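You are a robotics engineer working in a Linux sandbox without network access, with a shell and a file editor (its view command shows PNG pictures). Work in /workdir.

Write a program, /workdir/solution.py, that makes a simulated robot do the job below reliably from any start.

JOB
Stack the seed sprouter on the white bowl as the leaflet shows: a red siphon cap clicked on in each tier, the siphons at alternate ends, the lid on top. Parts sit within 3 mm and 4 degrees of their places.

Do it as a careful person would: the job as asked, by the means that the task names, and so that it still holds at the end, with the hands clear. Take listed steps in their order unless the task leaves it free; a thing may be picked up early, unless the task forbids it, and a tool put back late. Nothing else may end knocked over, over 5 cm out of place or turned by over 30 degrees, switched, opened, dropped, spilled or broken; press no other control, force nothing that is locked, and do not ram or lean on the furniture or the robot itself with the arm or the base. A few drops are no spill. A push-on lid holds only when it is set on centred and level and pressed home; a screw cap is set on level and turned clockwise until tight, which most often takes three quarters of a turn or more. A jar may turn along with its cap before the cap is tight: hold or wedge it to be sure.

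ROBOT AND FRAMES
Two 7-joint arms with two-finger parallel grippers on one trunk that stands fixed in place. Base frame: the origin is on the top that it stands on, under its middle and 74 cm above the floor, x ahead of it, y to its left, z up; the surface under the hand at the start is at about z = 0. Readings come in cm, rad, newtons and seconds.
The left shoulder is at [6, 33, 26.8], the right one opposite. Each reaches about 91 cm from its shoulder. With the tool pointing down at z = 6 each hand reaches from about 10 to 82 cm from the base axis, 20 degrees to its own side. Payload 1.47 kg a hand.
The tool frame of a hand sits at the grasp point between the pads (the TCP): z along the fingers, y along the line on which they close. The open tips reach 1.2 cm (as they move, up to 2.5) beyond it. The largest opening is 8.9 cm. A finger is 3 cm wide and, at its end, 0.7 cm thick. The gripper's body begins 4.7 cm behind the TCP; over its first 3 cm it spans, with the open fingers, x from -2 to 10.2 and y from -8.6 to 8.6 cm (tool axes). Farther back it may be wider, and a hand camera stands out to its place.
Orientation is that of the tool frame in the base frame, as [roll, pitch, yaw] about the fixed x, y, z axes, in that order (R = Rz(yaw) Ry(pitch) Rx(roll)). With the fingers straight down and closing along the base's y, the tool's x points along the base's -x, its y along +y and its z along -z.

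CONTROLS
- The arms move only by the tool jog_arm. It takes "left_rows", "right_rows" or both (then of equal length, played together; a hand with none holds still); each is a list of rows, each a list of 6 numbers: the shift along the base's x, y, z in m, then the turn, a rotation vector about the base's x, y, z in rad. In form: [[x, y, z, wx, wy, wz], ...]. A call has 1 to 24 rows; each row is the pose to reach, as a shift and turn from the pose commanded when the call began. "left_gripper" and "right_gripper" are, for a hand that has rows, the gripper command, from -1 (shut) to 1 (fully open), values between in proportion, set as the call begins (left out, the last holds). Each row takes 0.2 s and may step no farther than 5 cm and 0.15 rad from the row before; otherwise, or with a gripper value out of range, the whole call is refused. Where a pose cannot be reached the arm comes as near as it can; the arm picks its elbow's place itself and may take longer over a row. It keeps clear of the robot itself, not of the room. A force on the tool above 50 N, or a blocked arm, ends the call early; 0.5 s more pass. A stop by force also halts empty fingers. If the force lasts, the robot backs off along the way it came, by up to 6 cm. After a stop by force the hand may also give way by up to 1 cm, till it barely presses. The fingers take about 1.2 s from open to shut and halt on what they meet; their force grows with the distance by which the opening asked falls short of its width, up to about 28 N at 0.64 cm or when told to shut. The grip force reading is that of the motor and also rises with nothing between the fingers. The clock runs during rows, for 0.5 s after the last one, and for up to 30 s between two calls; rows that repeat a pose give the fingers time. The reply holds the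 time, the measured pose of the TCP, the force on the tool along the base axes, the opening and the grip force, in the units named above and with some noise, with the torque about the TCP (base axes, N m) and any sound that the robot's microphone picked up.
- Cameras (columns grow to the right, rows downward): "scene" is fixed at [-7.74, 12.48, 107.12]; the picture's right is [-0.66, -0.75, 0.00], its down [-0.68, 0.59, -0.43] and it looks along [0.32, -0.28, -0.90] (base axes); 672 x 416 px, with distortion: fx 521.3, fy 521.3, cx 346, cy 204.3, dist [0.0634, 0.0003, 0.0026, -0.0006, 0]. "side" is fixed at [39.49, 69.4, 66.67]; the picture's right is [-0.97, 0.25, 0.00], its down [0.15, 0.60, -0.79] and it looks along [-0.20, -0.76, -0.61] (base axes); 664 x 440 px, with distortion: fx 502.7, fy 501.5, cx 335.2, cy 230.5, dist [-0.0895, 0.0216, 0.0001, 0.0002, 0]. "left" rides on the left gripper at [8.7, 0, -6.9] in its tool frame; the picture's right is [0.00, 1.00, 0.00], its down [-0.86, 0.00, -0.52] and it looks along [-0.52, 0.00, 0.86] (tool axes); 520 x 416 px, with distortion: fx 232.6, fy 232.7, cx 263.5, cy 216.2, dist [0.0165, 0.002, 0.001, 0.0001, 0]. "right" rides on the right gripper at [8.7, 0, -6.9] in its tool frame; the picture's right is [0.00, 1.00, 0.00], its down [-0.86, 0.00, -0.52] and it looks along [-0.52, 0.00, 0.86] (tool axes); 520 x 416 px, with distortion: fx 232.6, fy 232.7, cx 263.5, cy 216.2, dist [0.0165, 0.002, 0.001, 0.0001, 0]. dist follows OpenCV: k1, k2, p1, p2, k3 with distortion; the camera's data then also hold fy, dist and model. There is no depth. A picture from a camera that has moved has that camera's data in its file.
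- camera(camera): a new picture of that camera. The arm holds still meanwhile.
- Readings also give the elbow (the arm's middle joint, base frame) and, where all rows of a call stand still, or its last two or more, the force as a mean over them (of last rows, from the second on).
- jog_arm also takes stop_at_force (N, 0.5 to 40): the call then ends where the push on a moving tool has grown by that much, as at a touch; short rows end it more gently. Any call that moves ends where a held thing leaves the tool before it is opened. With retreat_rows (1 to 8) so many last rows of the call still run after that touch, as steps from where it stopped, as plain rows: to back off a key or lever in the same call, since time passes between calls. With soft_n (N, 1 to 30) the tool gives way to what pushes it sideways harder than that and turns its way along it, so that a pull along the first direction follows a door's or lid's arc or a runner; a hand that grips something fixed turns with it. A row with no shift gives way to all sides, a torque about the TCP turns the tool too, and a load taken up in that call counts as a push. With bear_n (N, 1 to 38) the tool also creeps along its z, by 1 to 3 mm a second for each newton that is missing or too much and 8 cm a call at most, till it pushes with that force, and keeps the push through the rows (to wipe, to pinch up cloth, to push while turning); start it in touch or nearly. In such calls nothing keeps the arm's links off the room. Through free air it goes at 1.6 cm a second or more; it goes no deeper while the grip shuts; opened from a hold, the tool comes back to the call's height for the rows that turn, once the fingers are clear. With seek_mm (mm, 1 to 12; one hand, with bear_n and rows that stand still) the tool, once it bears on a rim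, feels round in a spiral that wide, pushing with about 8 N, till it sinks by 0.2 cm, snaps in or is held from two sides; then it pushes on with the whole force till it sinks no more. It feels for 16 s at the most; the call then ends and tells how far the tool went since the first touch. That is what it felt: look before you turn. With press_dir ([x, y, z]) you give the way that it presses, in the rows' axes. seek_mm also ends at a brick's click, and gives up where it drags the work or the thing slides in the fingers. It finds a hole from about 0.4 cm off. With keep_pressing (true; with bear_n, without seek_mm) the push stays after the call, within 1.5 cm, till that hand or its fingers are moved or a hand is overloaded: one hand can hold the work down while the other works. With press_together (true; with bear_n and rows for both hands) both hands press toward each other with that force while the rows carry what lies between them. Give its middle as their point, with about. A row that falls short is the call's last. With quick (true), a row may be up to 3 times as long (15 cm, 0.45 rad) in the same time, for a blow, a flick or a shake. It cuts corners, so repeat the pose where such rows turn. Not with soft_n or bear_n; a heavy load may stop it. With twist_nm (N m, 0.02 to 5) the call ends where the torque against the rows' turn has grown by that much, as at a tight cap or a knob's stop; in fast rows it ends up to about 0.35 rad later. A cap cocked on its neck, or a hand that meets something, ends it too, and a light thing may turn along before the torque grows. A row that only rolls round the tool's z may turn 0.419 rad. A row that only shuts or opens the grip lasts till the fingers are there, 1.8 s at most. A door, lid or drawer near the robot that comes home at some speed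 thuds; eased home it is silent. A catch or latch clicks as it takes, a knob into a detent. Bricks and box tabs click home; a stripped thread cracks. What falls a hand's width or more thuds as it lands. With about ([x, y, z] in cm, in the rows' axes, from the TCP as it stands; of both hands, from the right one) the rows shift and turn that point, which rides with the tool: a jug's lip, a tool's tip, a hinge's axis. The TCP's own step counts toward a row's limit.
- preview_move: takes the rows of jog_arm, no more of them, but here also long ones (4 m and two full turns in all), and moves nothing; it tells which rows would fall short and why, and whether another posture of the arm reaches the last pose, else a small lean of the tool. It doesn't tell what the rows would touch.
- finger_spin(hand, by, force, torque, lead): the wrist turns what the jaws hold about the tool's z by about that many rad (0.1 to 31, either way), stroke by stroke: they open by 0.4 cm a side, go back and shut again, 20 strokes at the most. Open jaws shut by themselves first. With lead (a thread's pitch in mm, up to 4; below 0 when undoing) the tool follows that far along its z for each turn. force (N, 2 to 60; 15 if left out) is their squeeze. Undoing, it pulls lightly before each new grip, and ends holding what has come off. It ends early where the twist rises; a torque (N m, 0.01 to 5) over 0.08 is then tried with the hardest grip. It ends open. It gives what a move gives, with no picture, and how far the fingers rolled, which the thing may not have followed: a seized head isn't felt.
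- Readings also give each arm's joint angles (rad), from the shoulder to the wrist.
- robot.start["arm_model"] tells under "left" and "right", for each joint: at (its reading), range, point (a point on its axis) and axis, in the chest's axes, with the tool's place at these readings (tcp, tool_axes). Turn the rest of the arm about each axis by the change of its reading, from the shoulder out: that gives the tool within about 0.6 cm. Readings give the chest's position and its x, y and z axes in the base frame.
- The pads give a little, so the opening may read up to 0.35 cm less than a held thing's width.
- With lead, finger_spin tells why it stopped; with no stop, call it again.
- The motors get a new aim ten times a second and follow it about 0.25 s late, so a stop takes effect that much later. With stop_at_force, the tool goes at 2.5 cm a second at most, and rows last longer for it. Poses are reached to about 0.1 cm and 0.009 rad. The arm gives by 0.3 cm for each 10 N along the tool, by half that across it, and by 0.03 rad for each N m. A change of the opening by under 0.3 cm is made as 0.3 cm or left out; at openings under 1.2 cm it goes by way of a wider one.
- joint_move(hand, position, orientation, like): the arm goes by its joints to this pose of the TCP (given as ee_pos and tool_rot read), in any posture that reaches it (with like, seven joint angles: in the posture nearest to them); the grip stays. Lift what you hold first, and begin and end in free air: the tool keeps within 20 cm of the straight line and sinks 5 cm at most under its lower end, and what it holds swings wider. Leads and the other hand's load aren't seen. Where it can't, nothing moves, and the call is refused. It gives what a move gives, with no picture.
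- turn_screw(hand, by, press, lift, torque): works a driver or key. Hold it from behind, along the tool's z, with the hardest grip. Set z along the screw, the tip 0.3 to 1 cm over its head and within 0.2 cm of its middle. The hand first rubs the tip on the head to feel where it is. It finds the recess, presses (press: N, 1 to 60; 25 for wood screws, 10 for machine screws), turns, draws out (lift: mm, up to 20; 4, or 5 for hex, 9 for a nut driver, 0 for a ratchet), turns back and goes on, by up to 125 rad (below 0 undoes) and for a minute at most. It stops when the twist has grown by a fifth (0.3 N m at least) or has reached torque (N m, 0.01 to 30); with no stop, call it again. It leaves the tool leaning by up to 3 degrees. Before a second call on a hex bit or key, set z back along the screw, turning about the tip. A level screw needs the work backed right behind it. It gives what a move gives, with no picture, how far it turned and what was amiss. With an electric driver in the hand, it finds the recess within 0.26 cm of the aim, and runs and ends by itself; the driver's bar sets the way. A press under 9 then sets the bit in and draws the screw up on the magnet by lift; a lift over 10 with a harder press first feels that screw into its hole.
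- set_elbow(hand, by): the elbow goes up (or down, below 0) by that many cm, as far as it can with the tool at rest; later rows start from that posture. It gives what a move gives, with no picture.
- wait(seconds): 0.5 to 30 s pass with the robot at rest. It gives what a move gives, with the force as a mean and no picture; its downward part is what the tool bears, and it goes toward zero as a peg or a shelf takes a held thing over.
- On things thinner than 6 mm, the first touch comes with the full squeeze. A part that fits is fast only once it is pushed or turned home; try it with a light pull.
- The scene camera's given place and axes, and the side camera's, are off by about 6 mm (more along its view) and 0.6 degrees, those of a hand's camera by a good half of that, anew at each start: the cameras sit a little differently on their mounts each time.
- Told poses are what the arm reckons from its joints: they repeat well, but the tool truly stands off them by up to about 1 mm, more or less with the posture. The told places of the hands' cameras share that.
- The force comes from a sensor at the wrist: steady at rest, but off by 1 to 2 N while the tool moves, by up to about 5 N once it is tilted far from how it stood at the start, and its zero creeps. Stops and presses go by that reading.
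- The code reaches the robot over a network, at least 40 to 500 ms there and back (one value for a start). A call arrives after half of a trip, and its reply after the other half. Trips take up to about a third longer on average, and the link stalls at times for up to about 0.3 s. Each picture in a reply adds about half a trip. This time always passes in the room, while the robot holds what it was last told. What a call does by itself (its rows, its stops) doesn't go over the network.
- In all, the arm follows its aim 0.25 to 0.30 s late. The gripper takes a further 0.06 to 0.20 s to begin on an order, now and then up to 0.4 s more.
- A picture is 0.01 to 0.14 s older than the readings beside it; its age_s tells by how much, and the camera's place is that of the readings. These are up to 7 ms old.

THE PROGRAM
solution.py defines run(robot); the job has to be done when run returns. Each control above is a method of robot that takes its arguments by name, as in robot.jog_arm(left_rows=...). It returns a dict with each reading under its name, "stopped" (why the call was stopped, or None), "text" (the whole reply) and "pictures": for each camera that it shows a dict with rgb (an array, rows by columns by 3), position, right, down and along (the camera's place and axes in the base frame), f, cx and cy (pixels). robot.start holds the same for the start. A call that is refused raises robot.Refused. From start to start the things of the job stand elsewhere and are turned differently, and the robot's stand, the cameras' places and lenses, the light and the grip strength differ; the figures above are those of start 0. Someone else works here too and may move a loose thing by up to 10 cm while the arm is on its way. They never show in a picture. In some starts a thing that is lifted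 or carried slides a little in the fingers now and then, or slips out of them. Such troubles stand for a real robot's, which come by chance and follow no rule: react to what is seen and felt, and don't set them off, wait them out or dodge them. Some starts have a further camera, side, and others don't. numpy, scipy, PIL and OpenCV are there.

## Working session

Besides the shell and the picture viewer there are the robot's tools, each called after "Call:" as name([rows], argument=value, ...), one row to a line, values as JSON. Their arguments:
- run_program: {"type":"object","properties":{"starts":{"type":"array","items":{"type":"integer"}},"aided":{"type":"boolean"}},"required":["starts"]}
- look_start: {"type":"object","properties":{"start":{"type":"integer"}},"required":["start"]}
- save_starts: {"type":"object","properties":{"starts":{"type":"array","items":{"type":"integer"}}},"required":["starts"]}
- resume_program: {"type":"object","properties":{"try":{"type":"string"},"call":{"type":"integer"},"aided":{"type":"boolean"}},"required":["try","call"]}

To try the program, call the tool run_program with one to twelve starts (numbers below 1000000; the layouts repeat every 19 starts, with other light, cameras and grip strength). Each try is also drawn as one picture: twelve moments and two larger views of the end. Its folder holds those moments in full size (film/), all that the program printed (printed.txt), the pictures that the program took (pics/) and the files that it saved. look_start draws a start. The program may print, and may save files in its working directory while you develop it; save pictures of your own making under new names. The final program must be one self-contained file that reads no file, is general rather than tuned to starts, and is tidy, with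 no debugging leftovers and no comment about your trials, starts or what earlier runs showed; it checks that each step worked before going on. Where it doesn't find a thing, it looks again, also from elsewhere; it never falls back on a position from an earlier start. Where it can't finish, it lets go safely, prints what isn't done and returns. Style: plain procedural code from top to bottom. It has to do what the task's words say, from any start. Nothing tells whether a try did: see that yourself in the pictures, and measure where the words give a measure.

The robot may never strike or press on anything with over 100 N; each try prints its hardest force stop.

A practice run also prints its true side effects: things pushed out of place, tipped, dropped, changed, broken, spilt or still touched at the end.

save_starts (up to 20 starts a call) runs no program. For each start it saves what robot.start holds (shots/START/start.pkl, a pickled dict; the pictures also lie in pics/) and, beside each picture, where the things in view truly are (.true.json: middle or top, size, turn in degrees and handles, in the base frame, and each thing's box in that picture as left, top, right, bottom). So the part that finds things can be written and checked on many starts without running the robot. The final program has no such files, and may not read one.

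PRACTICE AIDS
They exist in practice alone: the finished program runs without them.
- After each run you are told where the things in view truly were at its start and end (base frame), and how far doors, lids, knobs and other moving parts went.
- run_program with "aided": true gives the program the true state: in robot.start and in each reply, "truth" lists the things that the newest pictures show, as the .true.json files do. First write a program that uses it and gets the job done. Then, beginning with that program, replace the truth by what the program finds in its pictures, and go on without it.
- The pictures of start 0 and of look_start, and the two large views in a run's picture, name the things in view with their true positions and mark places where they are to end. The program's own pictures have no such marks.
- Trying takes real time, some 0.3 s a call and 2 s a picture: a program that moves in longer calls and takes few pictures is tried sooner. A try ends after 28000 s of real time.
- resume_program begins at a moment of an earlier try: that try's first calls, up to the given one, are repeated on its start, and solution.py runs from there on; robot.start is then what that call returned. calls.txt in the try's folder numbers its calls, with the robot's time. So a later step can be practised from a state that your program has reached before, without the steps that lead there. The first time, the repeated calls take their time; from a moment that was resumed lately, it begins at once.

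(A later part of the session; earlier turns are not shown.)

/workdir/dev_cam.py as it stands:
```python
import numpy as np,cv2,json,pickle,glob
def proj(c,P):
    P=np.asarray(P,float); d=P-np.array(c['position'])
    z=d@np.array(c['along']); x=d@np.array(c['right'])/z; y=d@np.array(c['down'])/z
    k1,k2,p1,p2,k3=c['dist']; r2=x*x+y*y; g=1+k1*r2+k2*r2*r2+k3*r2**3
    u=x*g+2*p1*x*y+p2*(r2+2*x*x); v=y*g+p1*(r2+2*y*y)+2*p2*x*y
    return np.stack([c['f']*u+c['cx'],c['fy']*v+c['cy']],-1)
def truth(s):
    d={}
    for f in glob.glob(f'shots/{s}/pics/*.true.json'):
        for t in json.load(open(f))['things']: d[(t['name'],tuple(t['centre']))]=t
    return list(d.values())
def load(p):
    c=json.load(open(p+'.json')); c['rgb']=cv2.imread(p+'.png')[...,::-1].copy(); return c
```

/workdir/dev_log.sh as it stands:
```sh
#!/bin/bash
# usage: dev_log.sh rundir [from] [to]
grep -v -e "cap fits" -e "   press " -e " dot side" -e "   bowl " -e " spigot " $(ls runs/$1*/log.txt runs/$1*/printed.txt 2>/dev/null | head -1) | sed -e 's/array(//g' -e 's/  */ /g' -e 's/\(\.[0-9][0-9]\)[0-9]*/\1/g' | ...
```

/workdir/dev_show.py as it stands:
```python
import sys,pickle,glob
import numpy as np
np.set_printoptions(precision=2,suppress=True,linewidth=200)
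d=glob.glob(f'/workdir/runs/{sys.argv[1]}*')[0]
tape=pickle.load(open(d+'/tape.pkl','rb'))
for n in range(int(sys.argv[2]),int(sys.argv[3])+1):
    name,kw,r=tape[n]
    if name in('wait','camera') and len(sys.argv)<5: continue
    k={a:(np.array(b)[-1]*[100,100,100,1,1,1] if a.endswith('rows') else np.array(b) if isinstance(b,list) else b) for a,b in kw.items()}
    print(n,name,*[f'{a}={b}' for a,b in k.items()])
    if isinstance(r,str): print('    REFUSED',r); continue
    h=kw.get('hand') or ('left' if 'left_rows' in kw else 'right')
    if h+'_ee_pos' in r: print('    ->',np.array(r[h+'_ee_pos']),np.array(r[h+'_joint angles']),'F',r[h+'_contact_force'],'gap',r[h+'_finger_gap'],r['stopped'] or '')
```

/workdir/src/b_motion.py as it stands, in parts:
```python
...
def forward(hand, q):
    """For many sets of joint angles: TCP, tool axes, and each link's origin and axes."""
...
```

View /workdir/runs/026_start120/film.png

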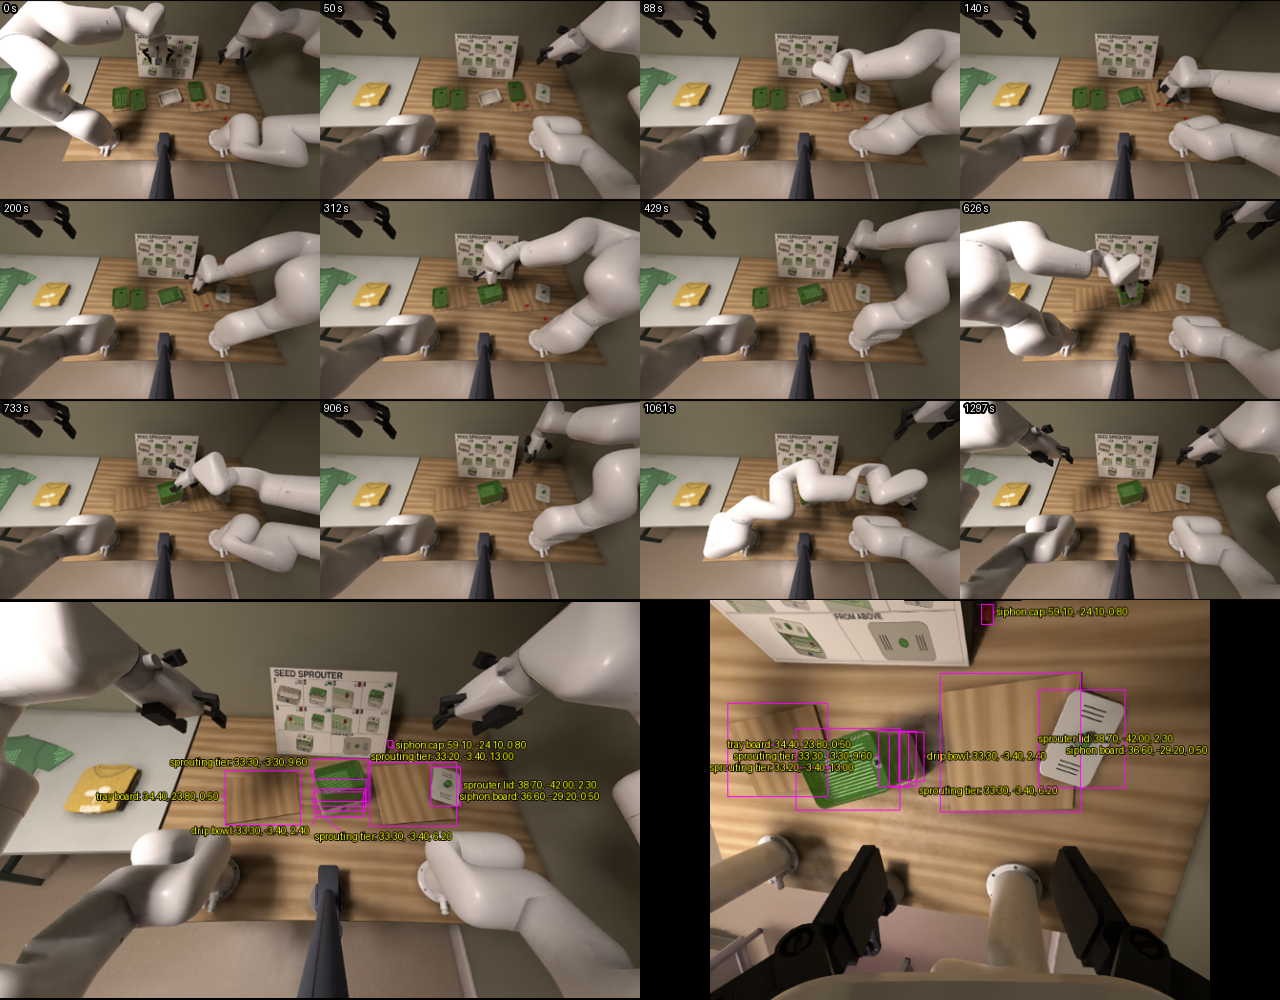

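View /workdir/runs/026_start123/film.png

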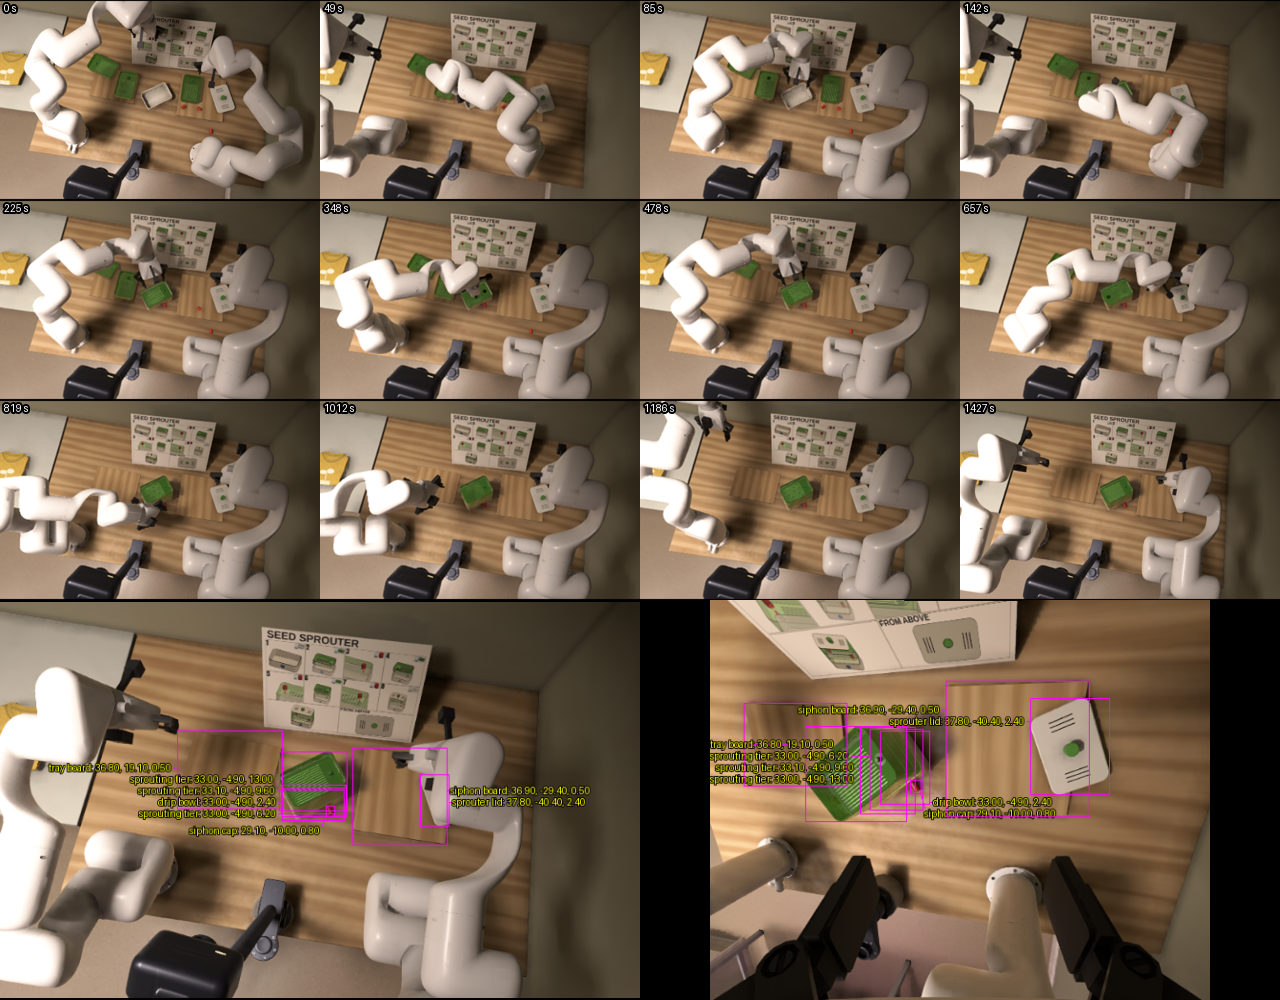

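```bash
cd /workdir && python dev_show.py 026_start120 225 232 | cut -c1-260; echo; python dev_show.py 026_start123 105 112 | cut -c1-260; W=250 ./dev_log.sh 026_start123 105 170; W=250 ./dev_log.sh 026_start123 505 560
```

```text
225 jog_arm right_rows=[ 0.    0.01 -4.47 -0.   -0.   -0.  ] stop_at_force=4.5
    -> [ 27.8  -27.58   5.18] [ 0.48 -0.33  0.15  2.99 -0.67  0.77 -0.72] F [0.0, -0.5, 0.2] gap 3.23 
226 jog_arm right_rows=[-0.02 -0.06 -1.24 -0.   -0.   -0.  ] stop_at_force=3.5
    -> [ 27.81 -27.67   3.93] [ 0.45 -0.27  0.16  2.99 -0.74  0.72 -0.66] F [-0.1, -0.6, 0.1] gap 3.23 
227 jog_arm right_rows=[0. 0. 0. 0. 0. 0.] right_gripper=-1.0
    -> [ 27.8  -27.68   3.93] [ 0.45 -0.27  0.17  2.99 -0.74  0.71 -0.65] F [-0.2, -0.4, 0.0] gap 1.67 
228 jog_arm right_rows=[0. 0. 1. 0. 0. 0.]
    -> [ 27.75 -27.71   4.91] [ 0.47 -0.33  0.16  3.   -0.69  0.75 -0.7 ] F [-0.1, -0.7, -0.2] gap 1.67 
229 jog_arm right_rows=[0.03 0.07 4.7  0.   0.   0.  ]
    -> [ 27.79 -27.63   9.68] [ 0.55 -0.53  0.13  2.97 -0.53  0.95 -0.87] F [-0.1, -0.6, 0.0] gap 1.67 
230 joint_move hand=right position=[ 43.07 -25.57  38.18] like=[-0.43 -0.53  0.24  2.18  0.65  1.41 -2.67] orientation=[ 2.65 -0.19  2.41]
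    -> [ 43.08 -25.57  38.18] [-0.37 -0.52  0.2   2.19  0.62  1.4  -2.65] F [-0.1, 0.0, -0.3] gap 1.67 
231 joint_move hand=right position=[ 40.08 -24.21   8.91] like=[-0.43  0.4   0.24  2.18  0.65  1.41 -2.67] orientation=[ 3.14 -1.05  2.09]
    -> [ 44.67 -26.29  29.25] [-0.34 -0.26  0.17  2.19  0.62  1.39 -2.65] F [-0.4, -0.8, -4.3] gap 0.0 stopped (right hand): the held thing left the tool; the commanded pose is now the measured one
232 jog_arm right_rows=[0. 0. 0. 0. 0. 0.] right_gripper=-0.4382022471910113
    -> [ 44.82 -26.25  29.86] [-0.34 -0.27  0.17  2.18  0.62  1.39 -2.64] F [0.0, 0.1, -0.1] gap 2.48 

105 jog_arm right_rows=[ 0.   -0.03 -1.23 -0.   -0.   -0.  ] stop_at_force=3.5
    -> [ 30.95 -21.31   3.57] [-0.75  0.57  0.71  2.34  0.27  1.22 -2.63] F [0.6, 0.1, 0.1] gap 3.15 
106 jog_arm right_rows=[0. 0. 0. 0. 0. 0.] right_gripper=-1.0
    -> [ 30.96 -21.32   3.57] [-0.75  0.57  0.71  2.34  0.27  1.22 -2.62] F [0.6, 0.1, 0.1] gap 1.68 
107 jog_arm right_rows=[0. 0. 1. 0. 0. 0.]
    -> [ 30.94 -21.35   4.58] [-0.77  0.54  0.73  2.34  0.29  1.24 -2.63] F [0.2, 0.1, 0.1] gap 1.68 
108 jog_arm right_rows=[-0.01  0.01  4.61  0.    0.    0.  ]
    -> [ 30.91 -21.32   9.22] [-0.83  0.39  0.8   2.35  0.36  1.37 -2.63] F [0.6, 0.2, 0.3] gap 1.68 
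109 joint_move hand=right position=[ 30.96 -21.35  13.23] like=[-0.88  0.26  0.85  2.34  0.43  1.49 -2.64] orientation=[-3.14 -1.04  2.45]
    -> [ 30.96 -21.3   13.28] [-0.87  0.26  0.84  2.34  0.43  1.5  -2.64] F [0.5, -0.1, 0.1] gap 1.68 
110 joint_move hand=right position=[ 33.35 -23.62   9.99] like=[-0.14  0.2   0.37  2.25  0.08  1.4  -1.54] orientation=[-2.44 -0.1   1.71]
    -> [ 33.32 -23.58   9.96] [-0.16  0.2   0.39  2.25  0.08  1.4  -1.54] F [0.1, 0.1, 0.2] gap 1.68 
111 joint_move hand=right position=[ 40.77 -21.24  13.26] like=[ 0.59  0.14 -0.1   2.16 -0.27  1.31 -0.43] orientation=[3.14 0.52 1.05]
    -> [ 40.07 -21.54  12.75] [ 0.48  0.1  -0.02  2.21 -0.24  1.26 -0.52] F [0.4, 0.8, -0.2] gap 0.0 stopped (right hand): the held thing left the tool; the commanded pose is now the measured one
112 jog_arm right_rows=[0. 0. 0. 0. 0. 0.] right_gripper=-0.4382022471910113
    -> [ 40.1  -21.64  12.75] [ 0.48  0.1  -0.02  2.21 -0.24  1.26 -0.52] F [0.3, 0.1, 0.2] gap 2.48 
[105 176s] lowered [ 0.02 0.03 -0.03] [0.6 0.1 0.1] False
[106 178s] shut 1.68 [0.6 0.1 0.1] [-0.66 -0. 2.44]
[111 184s] STOPPED joint_move stopped (right hand): the held thing left the tool; the commanded pose is now the measured one
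[117 196s] stack [32.98 -4.89 8.16] -53.64 shift [0.06 0.02 0. ] found 0.96 0.02 tilt 0.02 
[123 205s] survey ('lid', [ 38. , -40.3, 1.8]), 0.98) ('tier', [45.6, 27.3, 4.9]), 0.92) ('tier', [36.4, 12.5, 4.9]), 0.83) ('tier', [ 38. , -39.9, 4.9]), 0.66) ('tier', [33.2, -2.7, 4.9]), 0.41) ('tier', [ 55.2, -24.3, 4.9]), 0.38) caps [[ 29.24, -1
[123 205s] STEP fit_siphon 1 level 1
[131 217s] cap [29.05 -9.94 0.86] [-0.86 -0.51 0. ] found 0.89 0.05 
[131 217s] end 1.0 facing 0.47 ratio 0.97
[134 221s] cap [29.04 -9.94 0.89] [-0.86 -0.52 0. ] found 0.9 0.04 
[134 221s] end 1.0 facing 0.47 ratio 0.97
[134 221s] end 1.0 facing 0.5 ratio 1.26
[134 221s] cap plan None
[137 226s] stack [32.92 -4.85 8.18] -53.69 shift [-0.06 0.04 0.01] found 0.93 0.02 tilt 0.02 
[143 235s] survey ('lid', [ 38. , -40.3, 1.8]), 0.99) ('tier', [45.6, 27.3, 4.9]), 0.92) ('tier', [36.4, 12.5, 4.9]), 0.83) ('tier', [ 38. , -39.9, 4.9]), 0.66) ('tier', [33.2, -2.7, 4.9]), 0.42) ('tier', [ 54.8, -24.3, 4.9]), 0.38) caps [[ 29.25, -1
[143 235s] STEP fit_siphon 2 level 1
[151 247s] cap [29.03 -9.94 0.9 ] [-0.86 -0.51 0. ] found 0.95 0.04 
[151 247s] end 1.0 facing 0.47 ratio 0.96
[154 251s] cap [29.03 -9.94 0.9 ] [-0.86 -0.52 0. ] found 0.93 0.04 
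[154 251s] end 1.0 facing 0.47 ratio 0.96
[154 251s] end 1.0 facing 0.5 ratio 1.12
[154 251s] cap plan None
[157 256s] stack [32.91 -4.86 8.15] -53.61 shift [-0. -0.02 -0.02] found 0.95 0.02 tilt 0.02 
[163 264s] survey ('lid', [ 38. , -40.3, 1.8]), 0.98) ('tier', [45.6, 27.3, 4.9]), 0.92) ('tier', [36.8, 12.1, 4.9]), 0.83) ('tier', [ 38. , -39.9, 4.9]), 0.67) ('tier', [33.2, -2.7, 4.9]), 0.42) ('tier', [ 55.2, -24.3, 4.9]), 0.38) caps [[ 29.28, -1
[163 264s] STEP fit_siphon 3 level 1
[505 804s] lowered [-0. -0.01 0.44] [-0.1 0.2 0.8] True
[505 804s] nest 0.04 [0.06, 0.05, 0.04]
[507 806s] pull [-0.12 0.01] [-0.1 0.05 0.03] [-0.2 0.3 0.1]
[513 814s] on stack tier [-0.1 -0.03 -0.03] yaw -0.04 tilt 0.29 found 0.99 0.03 
[513 814s] STEP fit_siphon 0 level 3
[521 831s] cap [29.05 -9.96 1.01] [0.86 0.51 0. ] found 0.77 0.07 
[521 831s] end -1.0 facing 0.48 ratio 1.19
[524 834s] cap [29.05 -9.95 0.96] [0.86 0.5 0. ] found 0.74 0.05 
[524 834s] end -1.0 facing 0.48 ratio 1.16
[524 834s] end -1.0 facing 0.49 ratio 1.32
[524 834s] cap plan None
[529 842s] stack [32.95 -4.81 14.93] -54.12 shift [-0.01 0.01 0.01] found 1.0 0.02 tilt 0.03 
[535 849s] survey ('lid', [ 38. , -40.3, 1.8]), 0.98) ('tier', [ 38. , -39.9, 4.9]), 0.66) ('tier', [33.2, -2.3, 4.9]), 0.43) ('tier', [ 54.8, -23.9, 4.9]), 0.38) ('tier', [54.8, 8.5, 4.9]), 0.37) ('tier', [ 6. , -32.3, 4.9]), 0.36) caps [[ 29.21, -1
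[535 849s] STEP fit_siphon 1 level 3
[544 868s] cap [29.02 -9.97 0.89] [-0.86 -0.51 0. ] found 0.8 0.07 
[544 868s] end 1.0 facing 0.48 ratio 1.11
[547 871s] cap [29.05 -9.96 0.96] [0.86 0.51 0. ] found 0.7 0.05 
[547 871s] end -1.0 facing 0.48 ratio 1.17
[547 871s] end -1.0 facing 0.49 ratio 1.21
[547 871s] cap plan None
[552 879s] stack [32.93 -4.83 14.93] -54.08 shift [-0.02 -0.02 0. ] found 0.99 0.02 tilt 0.02 
[558 886s] survey ('lid', [ 38. , -40.3, 1.8]), 0.99) ('tier', [ 38. , -39.9, 4.9]), 0.67) ('tier', [33.2, -2.3, 4.9]), 0.43) ('tier', [ 55.2, -24.3, 4.9]), 0.38) ('tier', [54.8, 8.5, 4.9]), 0.37) ('tier', [ 6. , -32.3, 4.9]), 0.36) caps [[ 29.24, -1
[558 886s] STEP fit_siphon 2 level 3
```

```bash
cd /workdir && cat > dev_slips.py <<'E'
import sys,pickle,glob
import numpy as np
np.set_printoptions(precision=1,suppress=True,linewidth=200)
for pat in sys.argv[1:]:
  for d in sorted(glob.glob(f'/workdir/runs/{pat}*')):
    try: tape=pickle.load(open(d+'/tape.pkl','rb'))
    except Exception: continue
    shut={}
    for n,(name,kw,r) in enumerate(tape):
        if isinstance(r,str): continue
        for h in('left','right'):
            if kw.get(h+'_gripper')==-1: shut[h]=(n,r['clock'],np.array(r[h+'_ee_pos']),r[h+'_finger_gap'])
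        s=r.get('stopped') or ''
        if 'left the tool' in s:
            h='left' if 'left hand' in s else 'right'
            k=shut[h]
            print(d[-12:],n,name,'gap',k[3],'dt %.1f'%(r['clock']-k[1]),'from',k[2],'at',np.array(r[h+'_ee_pos']))
E
python dev_slips.py 01 020 021 022 025 026
```

```text
/022_start27 136 jog_arm gap 1.68 dt 11.4 from [19.3 -1.9  3.5] at [29.9 -7.1  4.1]
/022_start47 145 jog_arm gap 1.67 dt 2.8 from [ 40.  -22.8   4.2] at [ 39.9 -22.8   9.6]
025_start100 457 joint_move gap 2.35 dt 4.7 from [ 42.4 -30.6   4.5] at [40.4 -8.4 21.4]
025_start102 274 jog_arm gap 0.29 dt 2.8 from [33.4 26.1  5.3] at [33.4 26.2 11.1]
025_start105 482 joint_move gap 2.2 dt 9.9 from [ 11.8 -22.7   3.1] at [30.9 28.7 15.2]
025_start105 517 jog_arm gap 1.68 dt 11.3 from [18.1 59.4  3.1] at [30.2 30.8  7.5]
025_start106 306 jog_arm gap 0.27 dt 3.3 from [25.6 32.   5.4] at [25.5 32.  11.1]
025_start108 170 jog_arm gap 0.26 dt 2.9 from [42.6 17.2  5.3] at [42.6 17.2 11.2]
025_start108 351 joint_move gap 0.26 dt 4.5 from [41.3 38.9  5.2] at [41.  20.7 15.4]
026_start117 137 joint_move gap 1.68 dt 5.6 from [ 41.1 -22.3   4. ] at [ 43.  -25.7  11.2]
026_start117 450 jog_arm gap 1.68 dt 3.0 from [ 21.1 -33.9   3. ] at [ 21.  -34.    9.6]
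026_start119 394 joint_move gap 1.68 dt 4.3 from [44.8 39.5  4.6] at [45.1 22.  16.3]
026_start120 231 joint_move gap 1.67 dt 7.7 from [ 27.8 -27.7   3.9] at [ 44.7 -26.3  29.2]
026_start123 111 joint_move gap 1.68 dt 9.0 from [ 31.  -21.3   3.6] at [ 40.1 -21.5  12.8]
```

```bash
cd /workdir && cat dev_env.py; echo ------; cat dev_tape.py; echo ------; cat dev_pic.py; echo -----; cat dev_sub.py; cat dev_leaf.py | head -40
```

```text
import sys,pickle,time,glob,json
import numpy as np
from dev_cam import truth
np.set_printoptions(precision=2,suppress=True,linewidth=200,legacy="1.25")
def log(*a): print(*a)
def off_truth(i): return ''
for f in sorted(glob.glob('/workdir/src/[a-z]_*.py')): exec(compile(open(f).read(),f,'exec'))
def true_thing(t):
    c=np.array(t['centre'],float); R=turn('z',t['yaw']); n=t['name']
    if n=='drip bowl': return thing('bowl',c+UP*2.4,R)
    if n=='sprouting tier': return thing('tier',c+UP*2,R)
    if n=='sprouter lid': return thing('lid',c-UP*0.55,R)
    if n=='siphon cap': return thing('cap',c,R@turn('y',t['tilt']))
    if 'leaflet' in n:
        R=turn('z',t['yaw']+90); return thing('leaflet',c*[1,1,0]-R[:,0]*9.65,R)
    return thing(n,c,R)
def set_truth(ts):
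    T=[true_thing(t) for t in ts]; g=lambda k:[t for t in T if t['kind']==k]
    b=g('siphon board')[0]['p']
    state.update(bowl=g('bowl')[0],level=0,tiers=g('tier'),caps=g('cap'),lid=g('lid')[0],leaflet=g('leaflet')[0],front=b[0]+37.3,side=b[1]-35,load={'left':None,'right':None})
def setup(s):
    st=pickle.load(open(f'/workdir/shots/{s}/start.pkl','rb')); state['read']=dict(st); set_truth(truth(s)); return st
------
from dev_env import *
import re,os
def logname(d): return 'log.txt' if os.path.exists(d+'/log.txt') else 'printed.txt'
def load_run(d):
    d=glob.glob(f'/workdir/runs/{d}*')[0]
    tape=pickle.load(open(d+'/tape.pkl','rb'))
    pngs=[f for f in sorted(glob.glob(d+'/pics/*.png'),key=lambda f:int(os.path.basename(f).split('_')[0])) if not os.path.basename(f).startswith('000_')]
    k=0; shots={}; read={}
    for n,(name,kw,r) in enumerate(tape):
        if isinstance(r,str): continue
        if name!='camera': read={**read,**r}
        else:
            shots[n]=dict(file=pngs[k],cam=kw['camera'],shot=r['pictures'][kw['camera']],read=read,truth=r.get('truth')); k+=1
    mounts={'left':np.zeros(6),'right':np.zeros(6)}
    for l in open(d+'/'+logname(d if 'd' in dir() else run['dir'])):
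        m=re.search(r'mount (\w+) \[(.*?)\] \[(.*?)\]',l)
        if m: mounts[m[1]]=np.r_[[float(x) for x in m[2].split()],np.radians([float(x) for x in m[3].split()])]
    run=dict(dir=d,tape=tape,shots=shots,mounts=mounts,wood={})
    for h in HANDS:
        get_view(run,min(n for n in shots if shots[n]['cam']==h))
    return run
def get_view(run,n):
    s=run['shots'][n]; state.update(read=dict(s['read']),mount=run['mounts'],wood=run['wood'])
    rgb=cv2.imread(s['file'])[...,::-1]
    assert int(rgb.astype(np.int64).sum())==s['shot']['rgb'],(n,s['file'])
    v=read_picture(s['cam'],{**s['shot'],'rgb':rgb}); v['rgb']=rgb; v['truth']=[true_thing(t) for t in s['truth'] or []]
    return v
def draw(v,items=(),edges=None,S=2,gain=1.0,mask=True):
    im=cv2.resize(np.clip(v['rgb'][...,::-1]*gain,0,255).astype(np.uint8),None,fx=S,fy=S,interpolation=cv2.INTER_CUBIC)
    P=lambda px:np.round(((px+0.5)*S-0.5)*16).astype(np.int32)
    if mask:
        cs,_=cv2.findContours(cv2.resize(v['free'],None,fx=S,fy=S,interpolation=cv2.INTER_NEAREST).astype(np.uint8),cv2.RETR_LIST,cv2.CHAIN_APPROX_SIMPLE); cv2.drawContours(im,cs,-1,(255,128,0),1)
    for it,col in zip(items,[(0,255,255),(255,0,255),(255,255,0),(0,0,255)]*3):
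        c=corners(it['kind']); n=32 if it['kind']=='cap' else 28
        for ring in c.reshape(-1,n,3):
            ring=np.vstack([np.linspace(a,b,6) for a,b in zip(ring,np.roll(ring,-1,0))])
            for q in P(project(v,placed(it,ring)))[::2]: cv2.circle(im,tuple(int(x) for x in q),8,col,-1,cv2.LINE_AA,4)
    if edges is not None:
        for q in P(edges[1]): cv2.circle(im,tuple(int(x) for x in q),24,(0,0,255),-1,cv2.LINE_AA,4)
    return im
def near(v,kind,p):
    return min([t for t in v['truth'] if t['kind']==kind],key=lambda t:np.linalg.norm(t['p']-p))
def recal(run):
    txt=open(run['dir']+'/'+logname(d if 'd' in dir() else run['dir'])).read()
    for end,hand in [(int(m[1]),m[2]) for m in re.finditer(r'\[(\d+) \d+s\]\s+mount (\w+)',txt)]:
        sight=[]
        for n in [n for n in sorted(run['shots']) if n<=end and run['shots'][n]['cam']==hand][-6:]:
            v=get_view(run,n); b=[t for t in v['truth'] if t['kind']=='bowl'][0]
            sight.append((v,fit([v],b,(2,2,1,.02,.02,.2),rim_only=True)['edges'][0]))
        fit_mount(hand,b,sight)
    return run
def lines(run,pat):
    return [(int(m[1]),m[0]) for m in re.finditer(r'^\[(\d+) \d+s\]\s+'+pat+'.*$',open(run['dir']+'/'+logname(d if 'd' in dir() else run['dir'])).read(),re.M)]
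------
from dev_tape import *
ims=[]
for a in sys.argv[1:]:
    r,n=a.split(':'); run=load_run(r); n=min(run['shots'],key=lambda k:abs(k-int(n))); v=get_view(run,n)
    im=draw(v,S=1,gain=1.4,mask=False); cv2.putText(im,f'{r}:{n}',(5,15),0,0.5,(0,255,255),1); ims.append(im)
    print(r,n,[(t['name'][:10],t['centre'],t['yaw'],t['tilt']) for t in run['shots'][n]['truth'] or [] if 'cap' in t['name']],pose(v['name'])[0],opening(v['name']))
while len(ims)%2: ims.append(ims[0]*0)
cv2.imwrite('v/p.png',np.vstack([np.hstack(ims[k:k+2]) for k in range(0,len(ims),2)]))
-----
def sub(path,old,new):
    path='/workdir/src/'+path
    s=open(path).read()
    assert s.count(old)==1,(path,s.count(old),old)
    open(path,'w').write(s.replace(old,new))
def cut(path,start,end,new):
    path='/workdir/src/'+path
    s=open(path).read()
    assert s.count(start)==1,(path,s.count(start),start)
    a=s.index(start); b=s.index(end,a+1) if end else len(s)
    open(path,'w').write(s[:a]+new+s[b:])
from dev_tape import *
for name in sys.argv[1:]:
    d=glob.glob(f'runs/{name}')[0]; tape=pickle.load(open(d+'/tape.pkl','rb')); last={}
    print('==',name)
    for n,(call_,kw,r) in enumerate(tape):
        if isinstance(r,str): continue
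        for t in r.get('truth') or []:
            if t['name'] in ('sprouter leaflet','tray board','siphon board','drip bowl'):
                now=np.r_[t['centre'],t['yaw']]
                if t['name'] in last and (np.abs(now-last[t['name']][1])>[0.15,0.15,0.15,1.5]).any():
                    print('  ',t['name'],'between',last[t['name']][0],'and',n,last[t['name']][1],'->',now)
                    last[t['name']]=(n,now)
                elif t['name'] in last: last[t['name']]=(n,last[t['name']][1]) if call_=='camera' else last[t['name']]
                else: last[t['name']]=(n,now)
```

```bash
cd /workdir && cat > dev_carry.py <<'E'
import sys,pickle,glob
from dev_env import *
np.set_printoptions(precision=1,suppress=True,linewidth=200)
rows=[]
for pat in sys.argv[1:]:
  for d in sorted(glob.glob(f'/workdir/runs/{pat}*')):
    try: tape=pickle.load(open(d+'/tape.pkl','rb'))
    except Exception: continue
    cur={}; last=dict(tape[0][2])
    for n,(name,kw,r) in enumerate(tape):
        if isinstance(r,str): continue
        for h in('left','right'):
            g=kw.get(h+'_gripper')
            if g==-1 and r[h+'_finger_gap']>0.1: cur[h]=dict(n=n,t=r['clock'],gap=r[h+'_finger_gap'],z=0,L=0,v=0,jm=0,dq=0)
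            elif g is not None and h in cur:
                c=cur.pop(h); c['T']=last['clock']-c['t']; c['endz']=last[h+'_ee_pos'][2]; c['d']=d[-8:]; rows.append(c)
            elif h in cur and name=='joint_move' and kw['hand']==h:
                line=np.linspace(last[h+'_joint angles'],r[h+'_joint angles'],20); tcp,tool=forward(h,line)[:2]; tip=tcp+2.4*tool[:,:,2]
                c=cur[h]; L=np.linalg.norm(np.diff(tip,axis=0),axis=1).sum(); c['z']=max(c['z'],tip[:,2].max()); c['L']+=L; c['jm']+=1
                c['v']=max(c['v'],L/(r['clock']-last['clock'])); c['dq']+=np.abs(line[-1]-line[0]).max()
        last.update(r)
for name,sel in(('cap regrasp',lambda c:c['gap']>1.2 and c['gap']<2.3 and c['endz']<6.2 and c['T']<19),('cap seat',lambda c:1.2<c['gap']<2.3 and not(c['endz']<6.2 and c['T']<19)),('tier',lambda c:c['gap']<0.6),('lid',lambda c:c['gap']>=2.3)):
    R=[c for c in rows if sel(c)]
    print(name,len(R))
    for k in('z','L','v','jm','dq','T'): print('   ',k,np.percentile([c[k] for c in R],[10,50,75,90,100]))
E
python dev_carry.py 025 026
```

```text
cap regrasp 72
    z [ 7.  12.  24.2 35.5 53.6]
    L [ 12.   26.7  62.6 104.2 132.4]
    v [ 4.   9.6 14.  20.3 32.9]
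    jm [1. 3. 4. 4. 6.]
    dq [0.4 2.3 2.7 3.3 4.6]
    T [12.  15.5 16.6 18.1 18.9]
cap seat 86
    z [13.8 17.3 20.7 20.8 49.5]
    L [ 18.   24.6  37.3  51.4 119.1]
    v [ 6.6 11.  13.8 16.2 24.2]
    jm [1.  1.  1.8 3.  9. ]
    dq [0.6 1.2 2.  2.4 4.6]
    T [18.3 21.3 23.1 25.1 26.9]
tier 76
    z [10.4 13.9 17.3 24.9 45.2]
    L [13.3 22.3 37.9 50.3 78.1]
    v [ 4.1  7.9 12.3 15.1 18.8]
    jm [1. 1. 2. 2. 3.]
    dq [0.7 1.7 2.4 2.9 5.5]
    T [18.8 22.8 24.9 26.9 28.2]
lid 23
    z [26.6 26.7 26.7 26.8 27.9]
    L [34.  43.5 47.6 49.7 60.7]
    v [10.5 16.8 20.  21.1 24.5]
    jm [1.  1.  1.5 2.8 4. ]
    dq [0.8 1.1 1.2 1.4 2.4]
    T [20.2 23.  25.3 28.8 31.8]
```

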